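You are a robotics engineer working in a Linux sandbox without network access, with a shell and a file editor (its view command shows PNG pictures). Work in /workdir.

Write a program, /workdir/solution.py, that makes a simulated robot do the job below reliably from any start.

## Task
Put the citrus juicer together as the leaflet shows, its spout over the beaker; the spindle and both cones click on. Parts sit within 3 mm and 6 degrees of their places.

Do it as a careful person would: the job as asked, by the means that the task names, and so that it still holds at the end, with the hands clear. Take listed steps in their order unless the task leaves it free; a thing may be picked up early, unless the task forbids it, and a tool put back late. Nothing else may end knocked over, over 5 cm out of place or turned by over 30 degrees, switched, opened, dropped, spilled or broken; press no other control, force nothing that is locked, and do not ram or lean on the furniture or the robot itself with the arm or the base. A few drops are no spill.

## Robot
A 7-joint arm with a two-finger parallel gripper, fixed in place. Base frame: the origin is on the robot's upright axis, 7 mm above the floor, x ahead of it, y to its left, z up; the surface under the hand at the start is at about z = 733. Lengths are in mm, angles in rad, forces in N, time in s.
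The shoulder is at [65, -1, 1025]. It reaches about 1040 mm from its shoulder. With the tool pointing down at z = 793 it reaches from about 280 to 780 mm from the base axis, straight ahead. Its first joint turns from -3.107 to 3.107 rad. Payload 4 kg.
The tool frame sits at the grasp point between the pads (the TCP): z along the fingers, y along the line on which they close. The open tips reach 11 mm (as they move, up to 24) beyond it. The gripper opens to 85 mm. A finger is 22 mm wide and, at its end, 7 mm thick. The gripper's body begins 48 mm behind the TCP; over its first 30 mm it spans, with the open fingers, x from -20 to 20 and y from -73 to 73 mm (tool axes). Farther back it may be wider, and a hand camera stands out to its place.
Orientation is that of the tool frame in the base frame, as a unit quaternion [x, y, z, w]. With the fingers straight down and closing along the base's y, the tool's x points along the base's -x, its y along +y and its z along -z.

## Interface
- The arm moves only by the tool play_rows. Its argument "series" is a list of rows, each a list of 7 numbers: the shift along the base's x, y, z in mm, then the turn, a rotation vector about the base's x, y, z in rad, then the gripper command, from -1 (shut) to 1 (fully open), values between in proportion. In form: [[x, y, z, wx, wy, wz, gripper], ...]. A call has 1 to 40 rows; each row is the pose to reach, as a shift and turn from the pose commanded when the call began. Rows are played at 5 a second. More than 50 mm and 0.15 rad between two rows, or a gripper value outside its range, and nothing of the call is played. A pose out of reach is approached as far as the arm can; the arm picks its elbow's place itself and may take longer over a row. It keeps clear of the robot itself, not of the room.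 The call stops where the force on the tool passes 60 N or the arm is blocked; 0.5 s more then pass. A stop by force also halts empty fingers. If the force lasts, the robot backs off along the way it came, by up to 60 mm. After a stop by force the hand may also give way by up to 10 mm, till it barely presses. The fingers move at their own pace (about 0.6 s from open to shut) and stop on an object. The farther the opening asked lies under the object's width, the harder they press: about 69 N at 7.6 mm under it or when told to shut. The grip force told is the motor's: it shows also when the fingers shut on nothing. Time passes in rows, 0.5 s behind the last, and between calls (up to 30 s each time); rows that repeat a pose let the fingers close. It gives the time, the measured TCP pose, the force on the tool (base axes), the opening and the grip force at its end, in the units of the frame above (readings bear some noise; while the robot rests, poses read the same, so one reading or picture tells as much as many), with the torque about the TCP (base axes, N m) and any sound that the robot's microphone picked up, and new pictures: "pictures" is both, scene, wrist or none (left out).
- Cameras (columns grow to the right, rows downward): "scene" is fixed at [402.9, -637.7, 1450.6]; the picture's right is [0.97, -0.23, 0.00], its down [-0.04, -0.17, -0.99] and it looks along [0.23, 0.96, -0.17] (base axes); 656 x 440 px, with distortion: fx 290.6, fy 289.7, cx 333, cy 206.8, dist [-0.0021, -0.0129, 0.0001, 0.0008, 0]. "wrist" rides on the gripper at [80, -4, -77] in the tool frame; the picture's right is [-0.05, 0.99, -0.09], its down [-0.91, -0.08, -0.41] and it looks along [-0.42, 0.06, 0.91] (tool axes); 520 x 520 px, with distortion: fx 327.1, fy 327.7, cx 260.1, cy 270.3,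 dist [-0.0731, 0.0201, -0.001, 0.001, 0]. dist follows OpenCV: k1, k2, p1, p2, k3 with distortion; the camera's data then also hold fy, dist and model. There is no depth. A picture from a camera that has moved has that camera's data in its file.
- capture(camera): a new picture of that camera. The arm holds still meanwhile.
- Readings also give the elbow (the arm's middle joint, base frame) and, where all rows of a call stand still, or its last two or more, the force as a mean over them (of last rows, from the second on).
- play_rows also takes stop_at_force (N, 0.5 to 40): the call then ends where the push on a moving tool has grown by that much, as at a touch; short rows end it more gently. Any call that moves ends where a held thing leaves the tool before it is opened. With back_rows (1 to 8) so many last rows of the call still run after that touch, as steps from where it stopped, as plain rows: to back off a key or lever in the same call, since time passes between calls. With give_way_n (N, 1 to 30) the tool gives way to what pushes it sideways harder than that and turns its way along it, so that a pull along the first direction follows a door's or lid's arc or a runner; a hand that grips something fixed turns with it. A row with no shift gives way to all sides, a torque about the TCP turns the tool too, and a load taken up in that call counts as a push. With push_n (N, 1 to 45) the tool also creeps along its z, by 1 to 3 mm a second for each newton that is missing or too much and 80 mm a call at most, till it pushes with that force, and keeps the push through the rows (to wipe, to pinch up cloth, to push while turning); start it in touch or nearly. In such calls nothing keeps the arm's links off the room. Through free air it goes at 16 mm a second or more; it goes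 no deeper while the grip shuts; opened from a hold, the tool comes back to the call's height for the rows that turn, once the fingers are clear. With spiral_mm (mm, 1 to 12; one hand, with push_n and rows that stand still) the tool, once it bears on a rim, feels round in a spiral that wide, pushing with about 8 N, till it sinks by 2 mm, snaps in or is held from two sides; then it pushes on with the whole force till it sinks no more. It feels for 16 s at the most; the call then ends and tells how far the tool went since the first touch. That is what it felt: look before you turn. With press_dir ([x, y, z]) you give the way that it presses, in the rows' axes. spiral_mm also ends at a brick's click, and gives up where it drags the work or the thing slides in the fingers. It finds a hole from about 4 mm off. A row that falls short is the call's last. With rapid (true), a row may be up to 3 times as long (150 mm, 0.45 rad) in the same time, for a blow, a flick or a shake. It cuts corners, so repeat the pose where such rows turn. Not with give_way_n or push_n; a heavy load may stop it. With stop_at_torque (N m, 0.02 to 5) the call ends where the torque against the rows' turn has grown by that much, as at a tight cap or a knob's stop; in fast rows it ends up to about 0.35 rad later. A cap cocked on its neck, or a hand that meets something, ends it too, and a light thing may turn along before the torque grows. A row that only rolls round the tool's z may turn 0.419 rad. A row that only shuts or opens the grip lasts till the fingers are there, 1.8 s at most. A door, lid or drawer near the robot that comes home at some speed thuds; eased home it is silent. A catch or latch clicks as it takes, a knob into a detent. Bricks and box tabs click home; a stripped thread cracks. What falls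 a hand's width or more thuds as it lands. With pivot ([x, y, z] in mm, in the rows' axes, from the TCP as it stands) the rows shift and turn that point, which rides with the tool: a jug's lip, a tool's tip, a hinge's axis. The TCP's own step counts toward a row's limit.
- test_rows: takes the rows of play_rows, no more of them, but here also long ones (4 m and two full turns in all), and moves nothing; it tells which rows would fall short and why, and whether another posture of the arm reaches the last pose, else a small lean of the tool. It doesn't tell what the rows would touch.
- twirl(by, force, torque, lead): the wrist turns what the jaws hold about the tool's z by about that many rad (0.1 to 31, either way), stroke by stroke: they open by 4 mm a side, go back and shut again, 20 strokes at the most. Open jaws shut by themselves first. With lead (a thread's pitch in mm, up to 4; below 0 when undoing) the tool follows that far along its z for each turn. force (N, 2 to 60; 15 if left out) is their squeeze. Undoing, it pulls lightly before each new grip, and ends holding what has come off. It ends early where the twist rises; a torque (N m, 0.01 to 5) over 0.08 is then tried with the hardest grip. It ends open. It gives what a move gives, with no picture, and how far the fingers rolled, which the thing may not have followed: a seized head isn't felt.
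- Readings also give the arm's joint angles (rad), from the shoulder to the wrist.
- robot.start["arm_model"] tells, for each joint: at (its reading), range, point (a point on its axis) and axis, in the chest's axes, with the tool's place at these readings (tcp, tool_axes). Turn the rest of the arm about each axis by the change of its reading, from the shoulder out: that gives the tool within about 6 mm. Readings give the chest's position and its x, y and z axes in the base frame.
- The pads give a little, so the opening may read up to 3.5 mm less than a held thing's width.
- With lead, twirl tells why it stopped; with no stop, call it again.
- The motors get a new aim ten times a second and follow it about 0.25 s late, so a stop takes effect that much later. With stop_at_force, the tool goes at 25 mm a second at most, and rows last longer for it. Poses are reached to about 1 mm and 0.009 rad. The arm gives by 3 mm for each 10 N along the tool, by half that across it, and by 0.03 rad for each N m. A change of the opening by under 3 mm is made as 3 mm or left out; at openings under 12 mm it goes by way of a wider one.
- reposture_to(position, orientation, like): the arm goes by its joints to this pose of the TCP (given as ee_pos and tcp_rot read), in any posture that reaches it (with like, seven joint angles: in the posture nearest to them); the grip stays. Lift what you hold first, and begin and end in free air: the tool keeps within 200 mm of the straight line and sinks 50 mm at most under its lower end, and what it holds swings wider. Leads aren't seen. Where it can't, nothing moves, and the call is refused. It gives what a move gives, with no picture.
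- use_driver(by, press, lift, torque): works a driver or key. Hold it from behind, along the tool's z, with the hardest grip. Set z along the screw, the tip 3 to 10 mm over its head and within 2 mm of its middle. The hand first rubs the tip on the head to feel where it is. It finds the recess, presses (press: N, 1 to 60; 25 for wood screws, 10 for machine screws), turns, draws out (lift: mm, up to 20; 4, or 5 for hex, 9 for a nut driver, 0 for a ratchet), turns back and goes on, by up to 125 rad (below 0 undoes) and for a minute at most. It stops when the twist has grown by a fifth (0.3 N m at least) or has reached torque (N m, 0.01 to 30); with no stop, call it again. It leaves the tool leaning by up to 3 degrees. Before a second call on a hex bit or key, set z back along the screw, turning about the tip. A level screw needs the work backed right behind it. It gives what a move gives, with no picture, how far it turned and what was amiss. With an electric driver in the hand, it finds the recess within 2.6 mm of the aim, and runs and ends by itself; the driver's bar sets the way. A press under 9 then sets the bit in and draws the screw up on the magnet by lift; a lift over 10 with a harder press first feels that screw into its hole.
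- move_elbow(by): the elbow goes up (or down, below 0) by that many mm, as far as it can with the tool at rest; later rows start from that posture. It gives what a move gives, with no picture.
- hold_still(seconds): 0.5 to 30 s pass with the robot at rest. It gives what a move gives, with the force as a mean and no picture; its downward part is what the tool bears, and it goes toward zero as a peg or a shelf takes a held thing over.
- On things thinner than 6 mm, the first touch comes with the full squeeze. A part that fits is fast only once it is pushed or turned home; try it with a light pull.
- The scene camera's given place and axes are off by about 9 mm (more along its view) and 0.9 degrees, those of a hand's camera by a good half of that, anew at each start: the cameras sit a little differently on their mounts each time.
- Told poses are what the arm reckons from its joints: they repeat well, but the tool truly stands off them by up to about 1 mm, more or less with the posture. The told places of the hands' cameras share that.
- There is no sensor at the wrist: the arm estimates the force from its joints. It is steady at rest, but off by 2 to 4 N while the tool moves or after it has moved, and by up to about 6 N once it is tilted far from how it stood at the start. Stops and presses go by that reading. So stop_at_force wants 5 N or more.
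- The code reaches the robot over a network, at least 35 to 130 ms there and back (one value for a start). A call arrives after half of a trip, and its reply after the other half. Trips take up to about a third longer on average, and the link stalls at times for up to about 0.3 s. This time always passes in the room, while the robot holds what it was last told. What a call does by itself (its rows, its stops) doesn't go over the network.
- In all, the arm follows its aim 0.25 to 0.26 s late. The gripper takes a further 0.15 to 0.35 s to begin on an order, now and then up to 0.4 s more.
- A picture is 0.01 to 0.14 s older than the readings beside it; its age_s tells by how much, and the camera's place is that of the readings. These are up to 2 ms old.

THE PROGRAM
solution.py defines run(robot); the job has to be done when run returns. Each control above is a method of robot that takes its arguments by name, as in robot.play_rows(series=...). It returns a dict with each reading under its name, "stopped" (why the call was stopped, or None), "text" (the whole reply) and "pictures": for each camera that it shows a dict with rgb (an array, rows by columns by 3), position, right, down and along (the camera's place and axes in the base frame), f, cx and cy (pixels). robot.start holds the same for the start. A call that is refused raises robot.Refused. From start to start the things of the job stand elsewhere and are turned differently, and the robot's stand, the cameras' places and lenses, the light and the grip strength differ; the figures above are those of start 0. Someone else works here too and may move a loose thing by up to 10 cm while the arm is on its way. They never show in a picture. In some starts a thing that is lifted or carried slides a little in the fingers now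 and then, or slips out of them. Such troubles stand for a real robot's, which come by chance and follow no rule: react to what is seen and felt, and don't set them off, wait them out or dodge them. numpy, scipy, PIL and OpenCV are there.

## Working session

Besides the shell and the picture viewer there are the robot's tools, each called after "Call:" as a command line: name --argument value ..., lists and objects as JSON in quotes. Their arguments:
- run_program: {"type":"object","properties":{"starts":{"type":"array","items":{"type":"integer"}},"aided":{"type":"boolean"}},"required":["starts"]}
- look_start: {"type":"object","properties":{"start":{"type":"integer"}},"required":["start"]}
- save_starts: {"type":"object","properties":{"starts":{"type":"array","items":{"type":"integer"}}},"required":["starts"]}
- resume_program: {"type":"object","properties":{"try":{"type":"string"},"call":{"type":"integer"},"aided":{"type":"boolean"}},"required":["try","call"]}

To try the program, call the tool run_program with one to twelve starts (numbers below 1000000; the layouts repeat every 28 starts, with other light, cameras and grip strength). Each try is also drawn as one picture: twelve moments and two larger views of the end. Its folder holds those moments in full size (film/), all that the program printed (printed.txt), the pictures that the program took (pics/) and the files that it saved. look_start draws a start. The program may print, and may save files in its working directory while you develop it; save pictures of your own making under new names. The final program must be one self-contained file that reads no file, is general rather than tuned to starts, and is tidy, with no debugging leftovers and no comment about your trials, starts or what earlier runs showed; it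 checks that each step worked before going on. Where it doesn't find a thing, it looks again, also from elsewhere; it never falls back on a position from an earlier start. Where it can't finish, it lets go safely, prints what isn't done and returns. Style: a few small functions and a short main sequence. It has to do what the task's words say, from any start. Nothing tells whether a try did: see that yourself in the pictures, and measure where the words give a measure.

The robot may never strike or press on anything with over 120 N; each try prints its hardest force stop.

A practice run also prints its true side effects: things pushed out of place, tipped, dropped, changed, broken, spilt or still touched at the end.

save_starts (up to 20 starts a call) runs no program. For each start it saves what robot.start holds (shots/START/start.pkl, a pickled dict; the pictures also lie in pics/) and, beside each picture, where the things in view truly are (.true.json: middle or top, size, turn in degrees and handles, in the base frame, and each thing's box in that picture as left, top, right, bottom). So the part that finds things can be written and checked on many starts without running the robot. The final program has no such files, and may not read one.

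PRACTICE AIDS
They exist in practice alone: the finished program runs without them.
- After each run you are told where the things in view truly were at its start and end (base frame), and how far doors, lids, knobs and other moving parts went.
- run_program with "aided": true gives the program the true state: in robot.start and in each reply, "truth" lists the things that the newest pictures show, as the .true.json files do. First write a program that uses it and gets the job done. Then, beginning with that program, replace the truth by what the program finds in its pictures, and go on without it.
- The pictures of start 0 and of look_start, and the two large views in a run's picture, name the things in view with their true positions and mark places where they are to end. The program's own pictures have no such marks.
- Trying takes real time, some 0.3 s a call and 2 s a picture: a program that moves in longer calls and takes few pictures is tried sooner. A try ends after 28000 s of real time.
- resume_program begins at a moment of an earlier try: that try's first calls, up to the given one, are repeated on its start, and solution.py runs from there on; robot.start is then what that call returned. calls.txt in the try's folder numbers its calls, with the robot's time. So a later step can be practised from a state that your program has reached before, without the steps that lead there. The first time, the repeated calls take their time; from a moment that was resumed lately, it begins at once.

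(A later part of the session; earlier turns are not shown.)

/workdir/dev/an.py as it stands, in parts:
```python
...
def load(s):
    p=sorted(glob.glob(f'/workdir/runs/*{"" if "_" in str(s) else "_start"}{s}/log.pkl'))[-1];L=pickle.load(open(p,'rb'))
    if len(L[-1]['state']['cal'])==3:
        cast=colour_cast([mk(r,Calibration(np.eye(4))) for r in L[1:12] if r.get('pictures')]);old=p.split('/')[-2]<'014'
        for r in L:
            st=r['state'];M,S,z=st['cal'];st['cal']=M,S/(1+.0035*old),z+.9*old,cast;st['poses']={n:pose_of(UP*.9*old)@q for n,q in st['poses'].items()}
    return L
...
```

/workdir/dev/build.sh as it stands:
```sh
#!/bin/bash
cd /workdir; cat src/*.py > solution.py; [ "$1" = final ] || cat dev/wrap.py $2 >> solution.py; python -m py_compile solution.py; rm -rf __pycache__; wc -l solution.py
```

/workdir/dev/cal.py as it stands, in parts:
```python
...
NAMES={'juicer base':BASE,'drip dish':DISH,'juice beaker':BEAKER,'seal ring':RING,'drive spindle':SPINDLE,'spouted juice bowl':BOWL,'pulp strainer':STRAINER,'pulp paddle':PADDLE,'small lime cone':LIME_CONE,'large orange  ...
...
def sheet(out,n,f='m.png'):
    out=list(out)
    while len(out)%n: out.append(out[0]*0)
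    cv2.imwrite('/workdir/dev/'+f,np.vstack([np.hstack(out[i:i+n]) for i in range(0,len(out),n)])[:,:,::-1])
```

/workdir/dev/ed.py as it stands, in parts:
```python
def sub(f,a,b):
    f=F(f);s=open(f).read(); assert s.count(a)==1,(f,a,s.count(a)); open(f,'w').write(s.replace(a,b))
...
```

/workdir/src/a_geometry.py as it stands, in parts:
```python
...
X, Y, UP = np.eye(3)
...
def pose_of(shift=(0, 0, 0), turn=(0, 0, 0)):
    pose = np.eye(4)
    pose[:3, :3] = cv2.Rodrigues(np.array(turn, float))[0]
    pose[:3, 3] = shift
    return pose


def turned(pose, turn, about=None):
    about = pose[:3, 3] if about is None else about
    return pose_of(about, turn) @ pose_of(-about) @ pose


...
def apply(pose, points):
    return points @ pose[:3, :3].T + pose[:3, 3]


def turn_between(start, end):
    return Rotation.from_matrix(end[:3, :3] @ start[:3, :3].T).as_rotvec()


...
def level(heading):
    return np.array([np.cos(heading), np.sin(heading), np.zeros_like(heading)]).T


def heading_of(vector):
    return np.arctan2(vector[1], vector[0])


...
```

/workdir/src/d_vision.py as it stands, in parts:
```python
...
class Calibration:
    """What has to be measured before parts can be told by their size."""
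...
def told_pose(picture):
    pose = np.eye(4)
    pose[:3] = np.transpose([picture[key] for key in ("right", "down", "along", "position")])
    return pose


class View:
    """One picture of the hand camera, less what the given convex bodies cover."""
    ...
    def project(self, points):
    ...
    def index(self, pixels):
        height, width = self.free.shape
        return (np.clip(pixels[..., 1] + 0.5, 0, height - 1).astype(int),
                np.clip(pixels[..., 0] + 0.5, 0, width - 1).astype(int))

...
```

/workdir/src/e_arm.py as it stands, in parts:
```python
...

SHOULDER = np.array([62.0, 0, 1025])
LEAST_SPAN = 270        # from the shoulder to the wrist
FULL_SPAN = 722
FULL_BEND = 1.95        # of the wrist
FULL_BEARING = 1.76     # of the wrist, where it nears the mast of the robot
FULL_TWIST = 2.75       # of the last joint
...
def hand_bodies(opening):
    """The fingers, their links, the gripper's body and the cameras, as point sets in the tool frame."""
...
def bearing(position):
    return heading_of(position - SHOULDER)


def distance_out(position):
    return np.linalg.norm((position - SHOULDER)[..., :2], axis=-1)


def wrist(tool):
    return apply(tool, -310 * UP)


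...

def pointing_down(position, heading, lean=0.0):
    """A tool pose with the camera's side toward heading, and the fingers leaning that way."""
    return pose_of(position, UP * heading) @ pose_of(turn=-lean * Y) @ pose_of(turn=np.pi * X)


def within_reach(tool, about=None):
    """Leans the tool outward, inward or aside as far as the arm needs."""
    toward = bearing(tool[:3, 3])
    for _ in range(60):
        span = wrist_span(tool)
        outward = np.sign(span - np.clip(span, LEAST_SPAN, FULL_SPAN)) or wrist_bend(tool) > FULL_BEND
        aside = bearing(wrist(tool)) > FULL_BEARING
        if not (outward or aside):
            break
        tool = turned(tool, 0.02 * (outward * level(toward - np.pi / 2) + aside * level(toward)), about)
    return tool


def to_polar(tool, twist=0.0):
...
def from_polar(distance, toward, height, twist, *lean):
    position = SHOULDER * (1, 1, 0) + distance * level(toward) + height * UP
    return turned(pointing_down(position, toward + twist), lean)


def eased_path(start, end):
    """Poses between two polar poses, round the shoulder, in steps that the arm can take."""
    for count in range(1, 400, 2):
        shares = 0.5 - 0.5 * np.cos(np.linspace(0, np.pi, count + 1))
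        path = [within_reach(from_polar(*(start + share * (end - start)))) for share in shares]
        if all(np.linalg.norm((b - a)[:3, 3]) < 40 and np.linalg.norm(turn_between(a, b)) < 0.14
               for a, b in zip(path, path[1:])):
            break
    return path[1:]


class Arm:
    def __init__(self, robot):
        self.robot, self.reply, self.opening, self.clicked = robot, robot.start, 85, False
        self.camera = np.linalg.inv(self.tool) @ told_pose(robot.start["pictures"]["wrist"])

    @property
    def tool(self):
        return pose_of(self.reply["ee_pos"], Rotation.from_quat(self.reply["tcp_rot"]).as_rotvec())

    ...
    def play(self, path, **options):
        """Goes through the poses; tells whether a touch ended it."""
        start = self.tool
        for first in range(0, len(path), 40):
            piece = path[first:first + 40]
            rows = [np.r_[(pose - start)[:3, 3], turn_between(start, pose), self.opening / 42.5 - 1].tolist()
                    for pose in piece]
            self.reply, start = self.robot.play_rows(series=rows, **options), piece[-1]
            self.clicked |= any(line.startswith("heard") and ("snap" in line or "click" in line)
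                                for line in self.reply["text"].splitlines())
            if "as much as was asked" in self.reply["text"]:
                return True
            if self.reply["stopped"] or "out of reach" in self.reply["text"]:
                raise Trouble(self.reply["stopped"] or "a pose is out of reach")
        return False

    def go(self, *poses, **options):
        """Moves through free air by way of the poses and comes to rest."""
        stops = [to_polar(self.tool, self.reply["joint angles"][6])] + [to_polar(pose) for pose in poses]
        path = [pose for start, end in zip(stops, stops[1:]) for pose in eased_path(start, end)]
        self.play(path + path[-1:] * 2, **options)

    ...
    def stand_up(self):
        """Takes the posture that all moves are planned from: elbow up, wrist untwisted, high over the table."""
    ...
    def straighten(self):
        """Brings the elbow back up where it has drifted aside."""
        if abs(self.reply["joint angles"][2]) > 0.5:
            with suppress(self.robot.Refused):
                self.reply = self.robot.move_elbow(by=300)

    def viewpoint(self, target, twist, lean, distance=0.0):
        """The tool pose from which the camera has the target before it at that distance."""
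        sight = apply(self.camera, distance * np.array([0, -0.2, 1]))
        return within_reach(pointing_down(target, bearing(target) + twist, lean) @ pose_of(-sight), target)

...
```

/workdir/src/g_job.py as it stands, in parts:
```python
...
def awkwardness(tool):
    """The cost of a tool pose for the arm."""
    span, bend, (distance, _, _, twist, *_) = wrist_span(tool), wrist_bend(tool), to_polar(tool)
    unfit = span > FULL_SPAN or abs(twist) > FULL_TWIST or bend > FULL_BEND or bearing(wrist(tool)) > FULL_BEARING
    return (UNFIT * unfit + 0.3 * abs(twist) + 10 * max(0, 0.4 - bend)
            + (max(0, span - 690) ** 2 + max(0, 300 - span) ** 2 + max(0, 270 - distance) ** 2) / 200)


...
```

```bash
cd /workdir/dev && cat > t_e.py <<'E'
from an import *
np.set_printoptions(precision=2,suppress=True,linewidth=200)
from collections import defaultdict
cam=defaultdict(dict);P=defaultdict(dict)
for p in sorted(glob.glob('/workdir/shots/*/start.pkl')):
    s=int(p.split('/')[-2]);cam[s%28][s]=pickle.load(open(p,'rb'))['pictures']['scene']['position']
for p in sorted(glob.glob('/workdir/runs/0*/log.pkl')):
    s=int(p.split('/')[-2].split('start')[1][:3].strip('_'))
    try: L=pickle.load(open(p,'rb'));cam[s%28][s]=L[0]['pictures']['scene']['position']
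    except Exception: continue
    T={}
    for r in L[::-1]: T.update({t['name']:t for t in r.get('truth') or [] if t['name'] in NAMES or 'leaflet' in t['name']})
    P[s%28][s]=T
pickle.dump((dict(cam),dict(P)),open('layouts.pkl','wb'))
for k in range(28):
    o=[]
    for s,T in P[k].items():
        b=[(round(float(bearing(np.array(t['centre']))),2),int(distance_out(np.array(t['centre']))),n[-5:]) for n,t in T.items() if n in NAMES]
        if b: o+=[max(b,key=lambda x:abs(x[0]))]
    print(k,sorted({tuple((np.array(c)/50).round().astype(int).tolist()) for c in cam[k].values()}),max(o,key=lambda x:abs(x[0])) if o else '')
E
python t_e.py
```

```text
0 [(1, 13, 29), (8, -13, 26), (8, -13, 29), (8, -10, 29), (8, 13, 29)] (1.43, 567, ' bowl')
1 [(1, 10, 29), (4, 10, 29), (4, 13, 26), (5, 13, 26), (8, 13, 29)] (1.3, 603, ' bowl')
2 [(4, 10, 29), (4, 13, 26), (4, 13, 29), (8, -10, 26), (8, 10, 29), (8, 13, 29)] (1.32, 406, 'ainer')
3 [(4, 10, 29), (8, 10, 29), (8, 13, 29)] (1.34, 496, 'ainer')
4 [(4, 13, 29), (5, 13, 29)] (-1.03, 739, 'eaker')
5 [(4, -13, 26), (8, -10, 26), (8, -10, 29)] (1.25, 411, 'ainer')
6 [(1, 13, 29), (4, 10, 29), (8, 10, 26)] (1.84, 602, 'ainer')
7 [(1, 10, 29), (4, 10, 29), (8, 10, 29)] (1.47, 591, 'ainer')
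8 [(5, -13, 26), (5, -10, 29), (8, -10, 29)] (-1.14, 561, ' cone')
9 [(4, 13, 29), (8, 10, 29), (8, 13, 29)] (1.59, 609, 'ainer')
10 [(4, -13, 29), (4, -10, 26), (5, -10, 26)] (-1.19, 628, ' cone')
11 [(5, -13, 29), (5, 10, 26), (8, 13, 26)] (1.06, 720, 'ainer')
12 [(1, 13, 26), (1, 13, 29), (4, 13, 29)] (1.45, 375, 'ainer')
13 [(4, 13, 26), (4, 13, 29), (8, 10, 29)] (1.27, 485, 'ainer')
14 [(4, -13, 26), (5, -13, 29), (8, -10, 29)] (0.68, 428, 'ainer')
15 [(1, 13, 26), (1, 13, 29), (8, 13, 29)] (1.78, 394, 'ainer')
16 [(1, -10, 29), (8, -13, 29), (8, -10, 29)] (-1.64, 481, 'indle')
17 [(1, 13, 26), (4, 13, 26), (8, -13, 29), (8, 10, 29)] (1.26, 408, 'ainer')
18 [(1, 13, 26), (1, 13, 29), (8, 10, 29), (8, 13, 29)] (1.94, 399, 'ainer')
19 [(1, -13, 26), (4, -10, 26), (8, 13, 26), (8, 13, 29)] (0.72, 792, 'ainer')
20 [(4, 13, 29), (8, -10, 29), (8, 13, 26)] (1.69, 587, ' bowl')
21 [(1, 10, 29), (1, 13, 29), (4, -13, 26), (8, -13, 26)] (1.35, 581, 'cover')
22 [(4, 13, 29), (8, -10, 29), (8, 10, 29), (8, 13, 29)] (0.91, 749, 'ainer')
23 [(1, 13, 26), (1, 13, 29), (4, 13, 29)] (1.56, 576, ' bowl')
24 [(5, 10, 26), (5, 13, 26), (8, 10, 29), (8, 13, 29)] (1.27, 698, 'ainer')
25 [(8, 10, 29), (8, 13, 29)] (1.88, 602, 'cover')
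26 [(1, 10, 26), (8, -13, 29), (8, -10, 29)] (-0.55, 655, ' bowl')
27 [(1, 13, 29), (8, 10, 29)] (1.21, 612, 'ainer')
```

```bash
cd /workdir && cat > dev/probe_tail.py <<'E'

def _run(robot):
    arm=Arm(robot);arm.stand_up();side=np.sign(robot.start['pictures']['scene']['position'][1])
    for toward,d in ((-0.3*side,700),(0.25*side,780)):
        t=from_polar(d,toward,1300,0,0,0,0)
        target=np.array([100,350*side,1400.]);v=target-t[:3,3];v/=np.linalg.norm(v)
        t=pointing_down(t[:3,3],heading_of(v),1.95)
        try:
            arm.reply=robot.reposture_to(position=t[:3,3].tolist(),orientation=Rotation.from_matrix(t[:3,:3]).as_quat().tolist())
        except robot.Refused as e:
            print(e);t[:3,3]+=v*220
            arm.reply=robot.reposture_to(position=t[:3,3].tolist(),orientation=Rotation.from_matrix(t[:3,:3]).as_quat().tolist())
        robot.capture(camera='wrist')
E
dev/build.sh dev dev/probe_tail.py
```

```text
1278 solution.py
```

Call:
run_program --starts '[186,193,178]' --aided true

```text
start 186: the program ran to its end; ended at 8 s after 3 calls; force stops 0; side effects: none; picture: runs/034_start186/film.png
truly, at the start (base frame, mm): juicer base middle [246.0, 563.0, 807.0], turned 153.0 degrees; drip dish middle [156.0, 321.0, 753.0], turned 121.0 degrees; juice beaker middle [424.0, 348.0, 780.0], turned 67.0 degrees; seal ring middle [254.0, 298.0, 749.0], turned 1.0 degrees; spouted juice bowl middle [592.0, 604.0, 775.0], turned 42.0 degrees; pulp strainer middle [-84.0, 372.0, 758.0], turned 169.0 degrees; pulp paddle middle [560.0, 340.0, 752.0], turned -86.0 degrees; dust cover middle [-10.0, 570.0, 791.0], turned -114.0 degrees; drive spindle middle [579.0, 463.0, 793.0], turned 41.0 degrees; small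 lime cone middle [217.0, 383.0, 767.0], turned -119.0 degrees; large orange cone middle [424.0, 441.0, 774.0], turned -133.0 degrees
truly, at the end (base frame, mm): juicer base middle [246.0, 563.0, 807.0], turned 153.0 degrees; drip dish middle [156.0, 321.0, 753.0], turned 121.0 degrees; juice beaker middle [424.0, 348.0, 780.0], turned 67.0 degrees; seal ring middle [254.0, 298.0, 749.0], turned 1.0 degrees; spouted juice bowl middle [592.0, 604.0, 775.0], turned 42.0 degrees; pulp strainer middle [-84.0, 372.0, 758.0], turned 169.0 degrees; pulp paddle middle [560.0, 340.0, 752.0], turned -86.0 degrees; dust cover middle [-10.0, 570.0, 791.0], turned -114.0 degrees; drive spindle middle [579.0, 463.0, 793.0], turned 41.0 degrees; small lime cone middle [217.0, 383.0, 767.0], turned -119.0 degrees; large orange cone middle [424.0, 441.0, 774.0], turned -133.0 degrees
it found no way there; nothing moved
ound no way there; nothing moved

During handling of the above exception, another exception occurred:

Traceback (most recent call last):
  File "solution.py", line 1263, in run
    try: _run(s)
         ~~~~^^^
  File "solution.py", line 1277, in _run
    arm.reply=robot.reposture_to(position=t[:3,3].tolist(),orientation=Rotation.from_matrix(t[:3,:3]).as_quat().tolist())
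              ~~~~~~~~~~~~~~~~~~^^^^^^^^^^^^^^^^^^^^^^^^^^^^^^^^^^^^^^^^^^^^^^^^^^^^^^^^^^^^^^^^^^^^^^^^^^^^^^^^^^^^^^^^^
  File "solution.py", line 1255, in f
    s.state();r=getattr(s.r,name)(**kw);fr=inspect.currentframe().f_back;w=[];part=''
                ~~~~~~~~~~~~~~~~~^^^^^^
Refused: it found no way there; nothing moved

calls 2 real 4 cpu 0

start 193: the program ran to its end; ended at 4 s after 3 calls; force stops 0; side effects: none; picture: runs/034_start193/film.png
truly, at the start (base frame, mm): juicer base middle [120.0, 595.0, 797.0], turned 13.0 degrees; drip dish middle [301.0, 408.0, 748.0], turned -10.0 degrees; juice beaker middle [404.0, 436.0, 772.0], turned -138.0 degrees; seal ring middle [154.0, 385.0, 745.0], turned 173.0 degrees; spouted juice bowl middle [532.0, 504.0, 768.0], turned 4.0 degrees; pulp strainer middle [3.0, 392.0, 753.0], turned -108.0 degrees; pulp paddle middle [378.0, 548.0, 747.0], turned -71.0 degrees; dust cover middle [-123.0, 573.0, 782.0], turned 117.0 degrees; drive spindle middle [345.0, 731.0, 784.0], turned -109.0 degrees; small lime cone middle [280.0, 565.0, 761.0], turned -63.0 degrees; large orange cone middle [241.0, 458.0, 768.0], turned 110.0 degrees; pizza box inner wall middle [-312.0, 370.0, 742.0], turned to 0.0 degrees (shut 90.0, open 0.0); pizza box wall top middle [-338.0, 364.0, 742.0], turned to -0.0 degrees (shut 90.0, open 0.0); pizza box left front ear middle [-340.0, 251.0, 742.0], turned to -0.0 degrees (shut 90.0, open 0.0); pizza box front wall middle [-365.0, 358.0, 742.0], turned to -0.0 degrees (shut 90.0, open 0.0); pizza box right front ear middle [-387.0, 467.0, 742.0], turned to -0.0 degrees (shut 90.0, open 0.0)
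truly, at the end (base frame, mm): juicer base middle [120.0, 595.0, 797.0], turned 13.0 degrees; drip dish middle [301.0, 408.0, 748.0], turned -10.0 degrees; juice beaker middle [404.0, 436.0, 772.0], turned -138.0 degrees; seal ring middle [154.0, 385.0, 745.0], turned 173.0 degrees; spouted juice bowl middle [532.0, 504.0, 768.0], turned 4.0 degrees; pulp strainer middle [3.0, 392.0, 753.0], turned -108.0 degrees; pulp paddle middle [378.0, 548.0, 747.0], turned -71.0 degrees; dust cover middle [-123.0, 573.0, 782.0], turned 117.0 degrees; drive spindle middle [345.0, 731.0, 784.0], turned -109.0 degrees; small lime cone middle [280.0, 565.0, 761.0], turned -63.0 degrees; large orange cone middle [241.0, 458.0, 768.0], turned 110.0 degrees
truly, parts that move: pizza box inner wall turns from 90 (shut) to 0 (open) degrees: 0 at the start, 0 to 0 on the way, 0 at the end; pizza box wall top turns from 90 (shut) to 0 (open) degrees: -0 at the start, -0 to -0 on the way, -0 at the end; pizza box left front ear turns from 90 (shut) to 0 (open) degrees: -0 at the start, -0 to -0 on the way, -0 at the end; pizza box front wall turns from 90 (shut) to 0 (open) degrees: -0 at the start, -0 to -0 on the way, -0 at the end; pizza box right front ear turns from 90 (shut) to 0 (open) degrees: -0 at the start, -0 to -0 on the way, -0 at the end
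it found no way there; nothing moved
ound no way there; nothing moved

During handling of the above exception, another exception occurred:

Traceback (most recent call last):
  File "solution.py", line 1263, in run
    try: _run(s)
         ~~~~^^^
  File "solution.py", line 1277, in _run
    arm.reply=robot.reposture_to(position=t[:3,3].tolist(),orientation=Rotation.from_matrix(t[:3,:3]).as_quat().tolist())
              ~~~~~~~~~~~~~~~~~~^^^^^^^^^^^^^^^^^^^^^^^^^^^^^^^^^^^^^^^^^^^^^^^^^^^^^^^^^^^^^^^^^^^^^^^^^^^^^^^^^^^^^^^^^
  File "solution.py", line 1255, in f
    s.state();r=getattr(s.r,name)(**kw);fr=inspect.currentframe().f_back;w=[];part=''
                ~~~~~~~~~~~~~~~~~^^^^^^
Refused: it found no way there; nothing moved

calls 2 real 2 cpu 0

start 178: the program ran to its end; ended at 8 s after 3 calls; force stops 0; side effects: none; picture: runs/034_start178/film.png
truly, at the start (base frame, mm): juicer base middle [499.0, -258.0, 788.0], turned -80.0 degrees; drip dish middle [527.0, -129.0, 738.0], turned 143.0 degrees; juice beaker middle [535.0, -396.0, 763.0], turned -18.0 degrees; seal ring middle [318.0, -188.0, 735.0], turned -123.0 degrees; spouted juice bowl middle [730.0, -550.0, 759.0], turned 62.0 degrees; pulp strainer middle [313.0, -5.0, 743.0], turned -69.0 degrees; pulp paddle middle [493.0, -539.0, 737.0], turned -149.0 degrees; dust cover middle [491.0, -11.0, 773.0], turned 59.0 degrees; drive spindle middle [431.0, -421.0, 775.0], turned 27.0 degrees; small lime cone middle [293.0, -585.0, 751.0], turned -74.0 degrees; large orange cone middle [327.0, -450.0, 758.0], turned -87.0 degrees; juicer leaflet middle [745.0, -163.0, 863.0], turned -90.0 degrees; spindle block middle [431.0, -421.0, 744.0], turned -92.0 degrees
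truly, at the end (base frame, mm): juicer base middle [499.0, -258.0, 788.0], turned -80.0 degrees; drip dish middle [527.0, -129.0, 738.0], turned 143.0 degrees; juice beaker middle [535.0, -396.0, 763.0], turned -18.0 degrees; seal ring middle [318.0, -188.0, 735.0], turned -123.0 degrees; spouted juice bowl middle [730.0, -550.0, 759.0], turned 62.0 degrees; pulp strainer middle [313.0, -5.0, 743.0], turned -69.0 degrees; pulp paddle middle [493.0, -539.0, 737.0], turned -149.0 degrees; dust cover middle [491.0, -11.0, 773.0], turned 59.0 degrees; drive spindle middle [431.0, -421.0, 775.0], turned 27.0 degrees; small lime cone middle [293.0, -585.0, 751.0], turned -74.0 degrees; large orange cone middle [327.0, -450.0, 758.0], turned -87.0 degrees; juicer leaflet middle [745.0, -163.0, 863.0], turned -90.0 degrees
it found no way there; nothing moved
ound no way there; nothing moved

During handling of the above exception, another exception occurred:

Traceback (most recent call last):
  File "solution.py", line 1263, in run
    try: _run(s)
         ~~~~^^^
  File "solution.py", line 1277, in _run
    arm.reply=robot.reposture_to(position=t[:3,3].tolist(),orientation=Rotation.from_matrix(t[:3,:3]).as_quat().tolist())
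              ~~~~~~~~~~~~~~~~~~^^^^^^^^^^^^^^^^^^^^^^^^^^^^^^^^^^^^^^^^^^^^^^^^^^^^^^^^^^^^^^^^^^^^^^^^^^^^^^^^^^^^^^^^^
  File "solution.py", line 1255, in f
    s.state();r=getattr(s.r,name)(**kw);fr=inspect.currentframe().f_back;w=[];part=''
                ~~~~~~~~~~~~~~~~~^^^^^^
Refused: it found no way there; nothing moved

calls 2 real 4 cpu 0
```

```bash
cd /workdir && cat > dev/probe_tail.py <<'E'

def _run(robot):
    arm=Arm(robot);arm.stand_up();side=np.sign(robot.start['pictures']['scene']['position'][1])
    for pos,h in (((330,-110*side,1200),1.75),((560,100*side,1200),1.6)):
        arm.go(from_polar(500,-0.4*side,1200,0,0,0,0))
        t=pointing_down(pos,h*side+np.pi,-1.45)
        try: arm.go(t,pictures='wrist')
        except Trouble as e: print(e)
E
dev/build.sh dev dev/probe_tail.py
```

```text
1273 solution.py
```

Call:
run_program --starts '[186,178]' --aided true

```text
start 186: the program ran to its end; ended at 47 s after 4 calls; force stops 0; side effects: none; picture: runs/035_start186/film.png
truly, at the start (base frame, mm): juicer base middle [246.0, 563.0, 807.0], turned 153.0 degrees; drip dish middle [156.0, 321.0, 753.0], turned 121.0 degrees; juice beaker middle [424.0, 348.0, 780.0], turned 67.0 degrees; seal ring middle [254.0, 298.0, 749.0], turned 1.0 degrees; spouted juice bowl middle [592.0, 604.0, 775.0], turned 42.0 degrees; pulp strainer middle [-84.0, 372.0, 758.0], turned 169.0 degrees; pulp paddle middle [560.0, 340.0, 752.0], turned -86.0 degrees; dust cover middle [-10.0, 570.0, 791.0], turned -114.0 degrees; drive spindle middle [579.0, 463.0, 793.0], turned 41.0 degrees; small lime cone middle [217.0, 383.0, 767.0], turned -119.0 degrees; large orange cone middle [424.0, 441.0, 774.0], turned -133.0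 degrees
truly, at the end (base frame, mm): juicer base middle [246.0, 563.0, 807.0], turned 153.0 degrees; drip dish middle [156.0, 321.0, 753.0], turned 121.0 degrees; juice beaker middle [424.0, 348.0, 780.0], turned 67.0 degrees; seal ring middle [254.0, 298.0, 749.0], turned 1.0 degrees; spouted juice bowl middle [592.0, 604.0, 775.0], turned 42.0 degrees; pulp strainer middle [-84.0, 372.0, 758.0], turned 169.0 degrees; pulp paddle middle [560.0, 340.0, 752.0], turned -86.0 degrees; dust cover middle [-10.0, 570.0, 791.0], turned -114.0 degrees; drive spindle middle [579.0, 463.0, 793.0], turned 41.0 degrees; small lime cone middle [217.0, 383.0, 767.0], turned -119.0 degrees; large orange cone middle [424.0, 441.0, 774.0], turned -133.0 degrees
s)
         ~~~~^^^
  File "solution.py", line 1270, in _run
    arm.go(from_polar(500,-0.4*side,1200,0,0,0,0))
    ~~~~~~^^^^^^^^^^^^^^^^^^^^^^^^^^^^^^^^^^^^^^^^
  File "solution.py", line 611, in go
    self.play(path + path[-1:] * 2, **options)
    ~~~~~~~~~^^^^^^^^^^^^^^^^^^^^^^^^^^^^^^^^^
  File "solution.py", line 598, in play
    self.reply, start = self.robot.play_rows(series=rows, **options), piece[-1]
                        ~~~~~~~~~~~~~~~~~~~~^^^^^^^^^^^^^^^^^^^^^^^^
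  File "solution.py", line 1255, in f
    s.state();r=getattr(s.r,name)(**kw);fr=inspect.currentframe().f_back;w=[];part=''
                ~~~~~~~~~~~~~~~~~^^^^^^
           ~~~~~~~~~~~~^^
Refused: row 1 steps farther than a row can; nothing moved

calls 4 real 57 cpu 35

start 178: the program ran to its end; ended at 47 s after 4 calls; force stops 0; side effects: none; picture: runs/035_start178/film.png
truly, at the start (base frame, mm): juicer base middle [499.0, -258.0, 788.0], turned -80.0 degrees; drip dish middle [527.0, -129.0, 738.0], turned 143.0 degrees; juice beaker middle [535.0, -396.0, 763.0], turned -18.0 degrees; seal ring middle [318.0, -188.0, 735.0], turned -123.0 degrees; spouted juice bowl middle [730.0, -550.0, 759.0], turned 62.0 degrees; pulp strainer middle [313.0, -5.0, 743.0], turned -69.0 degrees; pulp paddle middle [493.0, -539.0, 737.0], turned -149.0 degrees; dust cover middle [491.0, -11.0, 773.0], turned 59.0 degrees; drive spindle middle [431.0, -421.0, 775.0], turned 27.0 degrees; small lime cone middle [293.0, -585.0, 751.0], turned -74.0 degrees; large orange cone middle [327.0, -450.0, 758.0], turned -87.0 degrees; juicer leaflet middle [745.0, -163.0, 863.0], turned -90.0 degrees; spindle block middle [431.0, -421.0, 744.0], turned -92.0 degrees
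truly, at the end (base frame, mm): juicer base middle [499.0, -258.0, 788.0], turned -80.0 degrees; drip dish middle [527.0, -129.0, 738.0], turned 143.0 degrees; juice beaker middle [535.0, -396.0, 763.0], turned -18.0 degrees; seal ring middle [318.0, -188.0, 735.0], turned -123.0 degrees; spouted juice bowl middle [730.0, -550.0, 759.0], turned 62.0 degrees; pulp strainer middle [313.0, -5.0, 743.0], turned -69.0 degrees; pulp paddle middle [493.0, -539.0, 737.0], turned -149.0 degrees; dust cover middle [491.0, -11.0, 773.0], turned 59.0 degrees; drive spindle middle [431.0, -421.0, 775.0], turned 27.0 degrees; small lime cone middle [293.0, -585.0, 751.0], turned -74.0 degrees; large orange cone middle [327.0, -450.0, 758.0], turned -87.0 degrees
s)
         ~~~~^^^
  File "solution.py", line 1270, in _run
    arm.go(from_polar(500,-0.4*side,1200,0,0,0,0))
    ~~~~~~^^^^^^^^^^^^^^^^^^^^^^^^^^^^^^^^^^^^^^^^
  File "solution.py", line 611, in go
    self.play(path + path[-1:] * 2, **options)
    ~~~~~~~~~^^^^^^^^^^^^^^^^^^^^^^^^^^^^^^^^^
  File "solution.py", line 598, in play
    self.reply, start = self.robot.play_rows(series=rows, **options), piece[-1]
                        ~~~~~~~~~~~~~~~~~~~~^^^^^^^^^^^^^^^^^^^^^^^^
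  File "solution.py", line 1255, in f
    s.state();r=getattr(s.r,name)(**kw);fr=inspect.currentframe().f_back;w=[];part=''
                ~~~~~~~~~~~~~~~~~^^^^^^
           ~~~~~~~~~~~~^^
Refused: row 1 steps farther than a row can; nothing moved

calls 4 real 56 cpu 35
```

```bash
cd /workdir/dev && cat > t_e.py <<'E'
from an import *
o=[]
for s in (186,178):
    L=pickle.load(open(f'../runs/035_start{s}/log.pkl','rb'))
    for r in L[1:]:
        print(r['ee_pos'],r['joint angles'])
        if r.get('pictures'): o.append(r['pictures']['wrist']['rgb']);print(told_pose(r['pictures']['wrist']))
sheet(o,2)
E
python t_e.py
```

```text
[546.8, 122.3, 1150.3] [0.234, 0.482, -0.023, 0.89, 0.012, 1.772, -0.003]
[522.8, -194.8, 1199.7] [-0.335, 0.503, 0.164, 0.691, -0.089, 1.93, 0.049]
[329.5, -110.3, 1200.3] [-1.1, 0.239, -0.024, 1.541, -0.737, 2.051, 0.302]
[[-4.1120e-01 -8.8820e-01 -2.0460e-01  3.7640e+02]
 [-4.0520e-01 -2.3000e-02  9.1400e-01 -2.1200e+02]
 [-8.1650e-01  4.5880e-01 -3.5050e-01  1.2131e+03]
 [ 0.0000e+00  0.0000e+00  0.0000e+00  1.0000e+00]]
[542.7, -136.8, 1149.9] [-0.272, 0.475, 0.009, 0.902, -0.002, 1.761, 0.0]
[522.8, 195.0, 1200.1] [0.326, 0.518, -0.171, 0.672, 0.087, 1.939, -0.038]
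[329.7, 109.8, 1200.5] [1.086, 0.239, 0.019, 1.536, 0.738, 2.051, -0.293]
[[ 4.9490e-01 -8.5600e-01 -1.4950e-01  3.7470e+02]
 [-4.0990e-01 -7.8200e-02 -9.0870e-01  2.0300e+02]
 [ 7.6630e-01  5.1100e-01 -3.8950e-01  1.2208e+03]
 [ 0.0000e+00  0.0000e+00  0.0000e+00  1.0000e+00]]
```

View /workdir/dev/m.png

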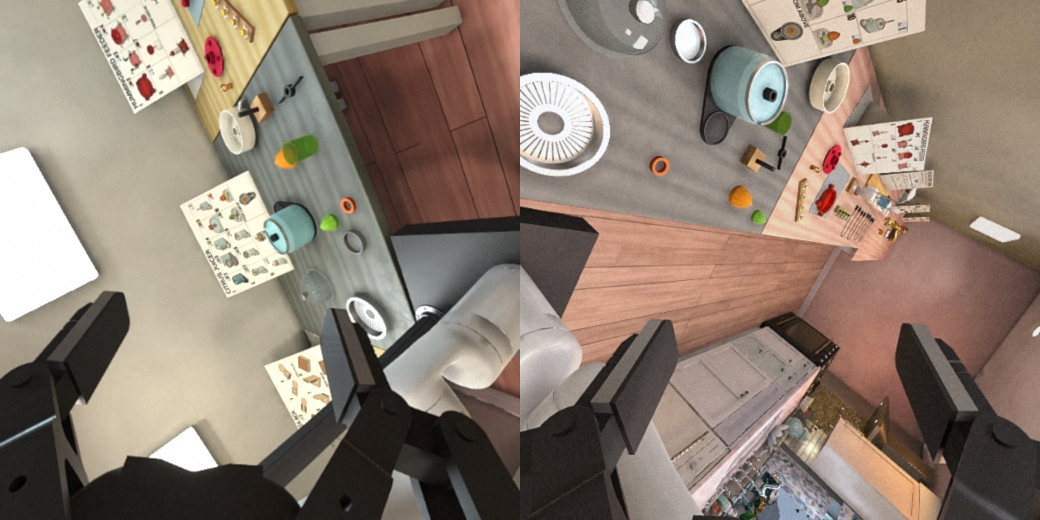

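```bash
cd /workdir && cat > dev/probe_tail.py <<'E'

def _run(robot):
    arm=Arm(robot);arm.stand_up();side=np.sign(robot.start['pictures']['scene']['position'][1])
    arm.go(from_polar(520,0,1200,0,0,0,0))
    z,x=level(1.85*side),level((1.85-np.pi/2)*side);t=np.eye(4);t[:3,:3]=np.c_[x,np.cross(z,x),z];t[:3,3]=np.array([700,0,1300])+310*z
    arm.reply=robot.reposture_to(position=t[:3,3].tolist(),orientation=Rotation.from_matrix(t[:3,:3]).as_quat().tolist())
    robot.capture(camera='wrist')
E
dev/build.sh dev dev/probe_tail.py
```

```text
1272 solution.py
```

Call:
run_program --starts '[186,178]' --aided true

```text
start 186: the program ran to its end; ended at 15 s after 4 calls; force stops 0; side effects: none; picture: runs/036_start186/film.png
truly, at the start (base frame, mm): juicer base middle [246.0, 563.0, 807.0], turned 153.0 degrees; drip dish middle [156.0, 321.0, 753.0], turned 121.0 degrees; juice beaker middle [424.0, 348.0, 780.0], turned 67.0 degrees; seal ring middle [254.0, 298.0, 749.0], turned 1.0 degrees; spouted juice bowl middle [592.0, 604.0, 775.0], turned 42.0 degrees; pulp strainer middle [-84.0, 372.0, 758.0], turned 169.0 degrees; pulp paddle middle [560.0, 340.0, 752.0], turned -86.0 degrees; dust cover middle [-10.0, 570.0, 791.0], turned -114.0 degrees; drive spindle middle [579.0, 463.0, 793.0], turned 41.0 degrees; small lime cone middle [217.0, 383.0, 767.0], turned -119.0 degrees; large orange cone middle [424.0, 441.0, 774.0], turned -133.0 degrees
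truly, at the end (base frame, mm): juicer base middle [246.0, 563.0, 807.0], turned 153.0 degrees; drip dish middle [156.0, 321.0, 753.0], turned 121.0 degrees; juice beaker middle [424.0, 348.0, 780.0], turned 67.0 degrees; seal ring middle [254.0, 298.0, 749.0], turned 1.0 degrees; spouted juice bowl middle [592.0, 604.0, 775.0], turned 42.0 degrees; pulp strainer middle [-84.0, 372.0, 758.0], turned 169.0 degrees; pulp paddle middle [560.0, 340.0, 752.0], turned -86.0 degrees; dust cover middle [-10.0, 570.0, 791.0], turned -114.0 degrees; drive spindle middle [579.0, 463.0, 793.0], turned 41.0 degrees; small lime cone middle [217.0, 383.0, 767.0], turned -119.0 degrees; large orange cone middle [424.0, 441.0, 774.0], turned -133.0 degrees
calls 5 real 8 cpu 0

start 178: the program ran to its end; ended at 15 s after 4 calls; force stops 0; side effects: none; picture: runs/036_start178/film.png
truly, at the start (base frame, mm): juicer base middle [499.0, -258.0, 788.0], turned -80.0 degrees; drip dish middle [527.0, -129.0, 738.0], turned 143.0 degrees; juice beaker middle [535.0, -396.0, 763.0], turned -18.0 degrees; seal ring middle [318.0, -188.0, 735.0], turned -123.0 degrees; spouted juice bowl middle [730.0, -550.0, 759.0], turned 62.0 degrees; pulp strainer middle [313.0, -5.0, 743.0], turned -69.0 degrees; pulp paddle middle [493.0, -539.0, 737.0], turned -149.0 degrees; dust cover middle [491.0, -11.0, 773.0], turned 59.0 degrees; drive spindle middle [431.0, -421.0, 775.0], turned 27.0 degrees; small lime cone middle [293.0, -585.0, 751.0], turned -74.0 degrees; large orange cone middle [327.0, -450.0, 758.0], turned -87.0 degrees; juicer leaflet middle [745.0, -163.0, 863.0], turned -90.0 degrees; spindle block middle [431.0, -421.0, 744.0], turned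 -92.0 degrees
truly, at the end (base frame, mm): juicer base middle [499.0, -258.0, 788.0], turned -80.0 degrees; drip dish middle [527.0, -129.0, 738.0], turned 143.0 degrees; juice beaker middle [535.0, -396.0, 763.0], turned -18.0 degrees; seal ring middle [318.0, -188.0, 735.0], turned -123.0 degrees; spouted juice bowl middle [730.0, -550.0, 759.0], turned 62.0 degrees; pulp strainer middle [313.0, -5.0, 743.0], turned -69.0 degrees; pulp paddle middle [493.0, -539.0, 737.0], turned -149.0 degrees; dust cover middle [491.0, -11.0, 773.0], turned 59.0 degrees; drive spindle middle [431.0, -421.0, 775.0], turned 27.0 degrees; small lime cone middle [293.0, -585.0, 751.0], turned -74.0 degrees; large orange cone middle [327.0, -450.0, 758.0], turned -87.0 degrees
calls 5 real 9 cpu 0
```

```bash
cd /workdir/dev && cat > t_e.py <<'E'
from an import *
o=[]
for s in (186,178):
    L=pickle.load(open(f'../runs/036_start{s}/log.pkl','rb'));r=L[-1];v=View(r['pictures']['wrist'],Calibration(np.eye(4)),[]);im=v.lens['rgb'].copy()
    c=L[0]['pictures']['scene']['position'];side=np.sign(c[1])
    for p in [c]+[(-59,165*side,z) for z in range(700,1900,100)]: cv2.circle(im,tuple(v.project(np.array(p,float)).astype(int)),2,(255,0,0) if p[2]!=1500 else (0,255,0),-1)
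    o.append(cv2.resize(np.rot90(im,-int(side)),(700,700)))
sheet(o,2)
E
python t_e.py
```

```text
(no output)
```

View /workdir/dev/m.png

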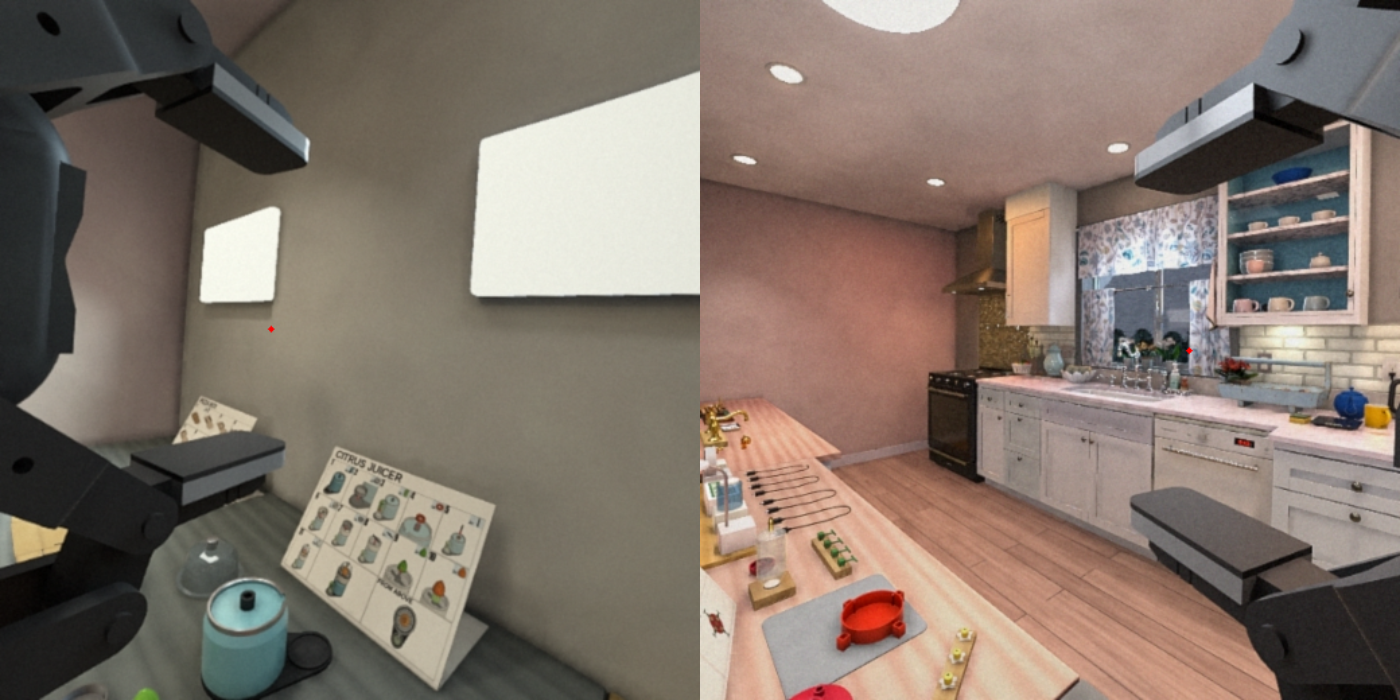

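```bash
cd /workdir/dev && cp -r ../src src_033 && cat ed.py && cat > t_e.py <<'E'
from ed import *
sub('e','''SHOULDER = np.array([62.0, 0, 1025])
''','''SHOULDER = np.array([62.0, 0, 1025])
MAST = np.array([-59.0, 165, 0])    # an upright pole on the robot's stand
MAST_GAP = 120          # from its axis to that of the hand
''')
sub('e','where it nears the mast of the robot','where the arm nears the mast')
sub('e','''def pointing_down(''','''def from_mast(tool):
    """The shortest way from the mast to the hand's axis."""
    return min((np.linspace(tool[:3, 3], wrist(tool), 30) - MAST) * (1, 1, 0), key=np.linalg.norm)


def pointing_down(''')
sub('e','''"""Leans the tool outward, inward or aside as far as the arm needs."""''','''"""Leans the tool outward, inward or aside as far as the arm needs, and keeps it off the mast."""''')
sub('e','''about)
    return tool
''','''about)
    away = from_mast(tool)
    return pose_of(away * max(MAST_GAP / np.linalg.norm(away) - 1, 0)) @ tool
''')
s=open('../src/e_arm.py').read()
a=s.index('def eased_path');b=s.index('class Arm')
s=s[:a]+'''def rows_between(start, end):
    return max(np.linalg.norm((end - start)[:3, 3]) / 45, np.linalg.norm(turn_between(start, end)) / 0.145)


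def eased_path(start, end):
    """Poses between two polar poses, round the shoulder, with short steps at both ends."""
    def path(shares):
        return [within_reach(from_polar(*(start + share * (end - start)))) for share in shares]

    rough = path(np.linspace(0, 1, 6))
    count = int(1.8 * sum(map(rows_between, rough, rough[1:]))) + 1
    return path(0.5 - 0.5 * np.cos(np.linspace(0, np.pi, count + 1)[1:]))


def in_short_steps(start, path):
    for end in path:
        for share in np.linspace(0, 1, int(rows_between(start, end)) + 2)[1:]:
            yield pose_of(share * (end - start)[:3, 3]) @ turned(start, share * turn_between(start, end))
        start = end


'''+s[b:]
open('../src/e_arm.py','w').write(s)
sub('e','''        start = self.tool
        for first''','''        start, path = self.tool, list(in_short_steps(self.tool, path))
        for first''')
sub('g','''    unfit = span > FULL_SPAN or abs(twist) > FULL_TWIST or bend > FULL_BEND or bearing(wrist(tool)) > FULL_BEARING
''','''    unfit = (span > FULL_SPAN or abs(twist) > FULL_TWIST or bend > FULL_BEND
             or bearing(wrist(tool)) > FULL_BEARING or np.linalg.norm(from_mast(tool)) < MAST_GAP)
''')
sub('e','''    return min((np.linspace(tool[:3, 3], wrist(tool), 30) - MAST) * (1, 1, 0), key=np.linalg.norm)
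''','''    ways = (np.linspace(tool[:3, 3], wrist(tool), 30) - MAST) * (1, 1, 0)
    return ways[np.linalg.norm(ways, axis=1).argmin()]
''')
E
python t_e.py; cat > probe_tail.py <<'E'

from collections import Counter
def _run(robot):
    arm=Arm(robot);arm.stand_up();rng=np.random.default_rng(int(robot.start['ee_pos'][0]));C=Counter();hand=np.vstack(hand_bodies(60))
    n=0
    while n<110:
        b=rng.uniform(.6,2.1);p=from_polar(rng.uniform(330,650),b,rng.uniform(930,1000),0,0,0,0)[:3,3]
        if rng.random()<.4: t=arm.viewpoint(p+90*UP,0,.35)
        else:
            t=pointing_down(p,b+rng.uniform(-2.5,2.5),rng.uniform(0,.7))
            if awkwardness(t)>10 or np.linalg.norm((apply(t,hand)-MAST)[:,:2],axis=1).min()<55: continue
        n+=1;o=[]
        for how in ('first','again','up','front','fail'):
            try:
                if how=='up': arm.reply=robot.move_elbow(by=300)
                if how=='front':
                    q=np.array(arm.reply['joint angles']);q[0]-=.6;q[2]-=.6
                    arm.reply=robot.reposture_to(position=arm.reply['ee_pos'],orientation=arm.reply['tcp_rot'],like=q.tolist())
                if how!='fail': arm.go(t)
                break
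            except (Trouble,robot.Refused) as e: o+=[np.round(arm.reply['joint angles'][:3],1).tolist(),str(e)[-12:]]
        C[how]+=1
        if o: print(n,how,round(bearing(wrist(t)),2),*o)
        arm.straighten()
    print(C)
E
./build.sh dev dev/probe_tail.py
```

```text
def sub(f,a,b):
    f=F(f);s=open(f).read(); assert s.count(a)==1,(f,a,s.count(a)); open(f,'w').write(s.replace(a,b))
def between(f,a,b,new):
    f=F(f);s=open(f).read(); i=s.index(a); j=s.index(b,i) if b else len(s); open(f,'w').write(s[:i]+new+s[j:])
def F(f):
    import glob
    return glob.glob(f'/workdir/src/{f}_*.py')[0] if len(f)==1 else f
1310 solution.py
```

Call:
run_program --starts '[186,193]' --aided true

```text
start 186: the program ran to its end; ended at 554 s after 150 calls; force stops 0; side effects: none; picture: runs/037_start186/film.png
truly, at the start (base frame, mm): juicer base middle [246.0, 563.0, 807.0], turned 153.0 degrees; drip dish middle [156.0, 321.0, 753.0], turned 121.0 degrees; juice beaker middle [424.0, 348.0, 780.0], turned 67.0 degrees; seal ring middle [254.0, 298.0, 749.0], turned 1.0 degrees; spouted juice bowl middle [592.0, 604.0, 775.0], turned 42.0 degrees; pulp strainer middle [-84.0, 372.0, 758.0], turned 169.0 degrees; pulp paddle middle [560.0, 340.0, 752.0], turned -86.0 degrees; dust cover middle [-10.0, 570.0, 791.0], turned -114.0 degrees; drive spindle middle [579.0, 463.0, 793.0], turned 41.0 degrees; small lime cone middle [217.0, 383.0, 767.0], turned -119.0 degrees; large orange cone middle [424.0, 441.0, 774.0], turned -133.0 degrees
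truly, at the end (base frame, mm): juicer base middle [246.0, 563.0, 807.0], turned 153.0 degrees; drip dish middle [156.0, 321.0, 753.0], turned 121.0 degrees; juice beaker middle [424.0, 348.0, 780.0], turned 67.0 degrees; seal ring middle [254.0, 298.0, 749.0], turned 1.0 degrees; spouted juice bowl middle [592.0, 604.0, 775.0], turned 42.0 degrees; pulp strainer middle [-84.0, 372.0, 758.0], turned 169.0 degrees; pulp paddle middle [560.0, 340.0, 752.0], turned -86.0 degrees; dust cover middle [-10.0, 570.0, 791.0], turned -114.0 degrees; drive spindle middle [579.0, 463.0, 793.0], turned 41.0 degrees; small lime cone middle [217.0, 383.0, 767.0], turned -119.0 degrees; large orange cone middle [424.0, 441.0, 774.0], turned -133.0 degrees; spindle block middle [579.0, 463.0, 759.0], turned 6.0 degrees; juicer leaflet middle [247.0, 820.0, 877.0], turned 2.0 degrees
truly, parts that move: pizza box inner wall turns from 90 (shut) to 0 (open) degrees: 0 at the start, 0 to 0 on the way, 0 at the end; pizza box wall top turns from 90 (shut) to 0 (open) degrees: -0 at the start, -0 to -0 on the way, -0 at the end; pizza box left front ear turns from 90 (shut) to 0 (open) degrees: -0 at the start, -0 to -0 on the way, -0 at the end; pizza box front wall turns from 90 (shut) to 0 (open) degrees: -0 at the start, -0 to -0 on the way, -0 at the end; pizza box right front ear turns from 90 (shut) to 0 (open) degrees: -0 at the start, -0 to -0 on the way, -0 at the end
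Counter({'first': 110})
calls 151 real 273 cpu 1

start 193: the program ran to its end; ended at 4 s after 1 calls; force stops 0; side effects: none; picture: runs/037_start193/film.png
truly, at the start (base frame, mm): juicer base middle [120.0, 595.0, 797.0], turned 13.0 degrees; drip dish middle [301.0, 408.0, 748.0], turned -10.0 degrees; juice beaker middle [404.0, 436.0, 772.0], turned -138.0 degrees; seal ring middle [154.0, 385.0, 745.0], turned 173.0 degrees; spouted juice bowl middle [532.0, 504.0, 768.0], turned 4.0 degrees; pulp strainer middle [3.0, 392.0, 753.0], turned -108.0 degrees; pulp paddle middle [378.0, 548.0, 747.0], turned -71.0 degrees; dust cover middle [-123.0, 573.0, 782.0], turned 117.0 degrees; drive spindle middle [345.0, 731.0, 784.0], turned -109.0 degrees; small lime cone middle [280.0, 565.0, 761.0], turned -63.0 degrees; large orange cone middle [241.0, 458.0, 768.0], turned 110.0 degrees; pizza box inner wall middle [-312.0, 370.0, 742.0], turned to 0.0 degrees (shut 90.0, open 0.0); pizza box wall top middle [-338.0, 364.0, 742.0], turned to -0.0 degrees (shut 90.0, open 0.0); pizza box left front ear middle [-340.0, 251.0, 742.0], turned to -0.0 degrees (shut 90.0, open 0.0); pizza box front wall middle [-365.0, 358.0, 742.0], turned to -0.0 degrees (shut 90.0, open 0.0); pizza box right front ear middle [-387.0, 467.0, 742.0], turned to -0.0 degrees (shut 90.0, open 0.0)
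truly, at the end (base frame, mm): juicer base middle [120.0, 595.0, 797.0], turned 13.0 degrees; drip dish middle [301.0, 408.0, 748.0], turned -10.0 degrees; juice beaker middle [404.0, 436.0, 772.0], turned -138.0 degrees; seal ring middle [154.0, 385.0, 745.0], turned 173.0 degrees; spouted juice bowl middle [532.0, 504.0, 768.0], turned 4.0 degrees; pulp strainer middle [3.0, 392.0, 753.0], turned -108.0 degrees; pulp paddle middle [378.0, 548.0, 747.0], turned -71.0 degrees; dust cover middle [-123.0, 573.0, 782.0], turned 117.0 degrees; drive spindle middle [345.0, 731.0, 784.0], turned -109.0 degrees; small lime cone middle [280.0, 565.0, 761.0], turned -63.0 degrees; large orange cone middle [241.0, 458.0, 768.0], turned 110.0 degrees
truly, parts that move: pizza box inner wall turns from 90 (shut) to 0 (open) degrees: 0 at the start, 0 to 0 on the way, 0 at the end; pizza box wall top turns from 90 (shut) to 0 (open) degrees: -0 at the start, -0 to -0 on the way, -0 at the end; pizza box left front ear turns from 90 (shut) to 0 (open) degrees: -0 at the start, -0 to -0 on the way, -0 at the end; pizza box front wall turns from 90 (shut) to 0 (open) degrees: -0 at the start, -0 to -0 on the way, -0 at the end; pizza box right front ear turns from 90 (shut) to 0 (open) degrees: -0 at the start, -0 to -0 on the way, -0 at the end
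bot.start['ee_pos'][0]));C=Counter();hand=np.vstack(hand_bodies(60))
                                      ~~~~~~~~~~~~~~~~~~~~~^^^^^^^^^^^^^^^^^^^^^^^^^^^^^^^
  File "numpy/random/_generator.pyx", line 5082, in numpy.random._generator.default_rng
  File "numpy/random/_pcg64.pyx", line 123, in numpy.random._pcg64.PCG64.__init__
  File "numpy/random/bit_generator.pyx", line 535, in numpy.random.bit_generator.BitGenerator.__init__
  File "numpy/random/bit_generator.pyx", line 315, in numpy.random.bit_generator.SeedSequence.__init__
  File "numpy/random/bit_generator.pyx", line 389, in numpy.random.bit_generator.SeedSequence.get_assembled_entropy
  File "numpy/random/bit_generator.pyx", line 140, in numpy.random.bit_generator._coerce_to_uint32_array
  File "numpy/random/bit_generator.pyx", line 70, in numpy.random.bit_generator._int_to_uint32_array
ValueError: expected non-negative integer

calls 2 real 2 cpu 0
```

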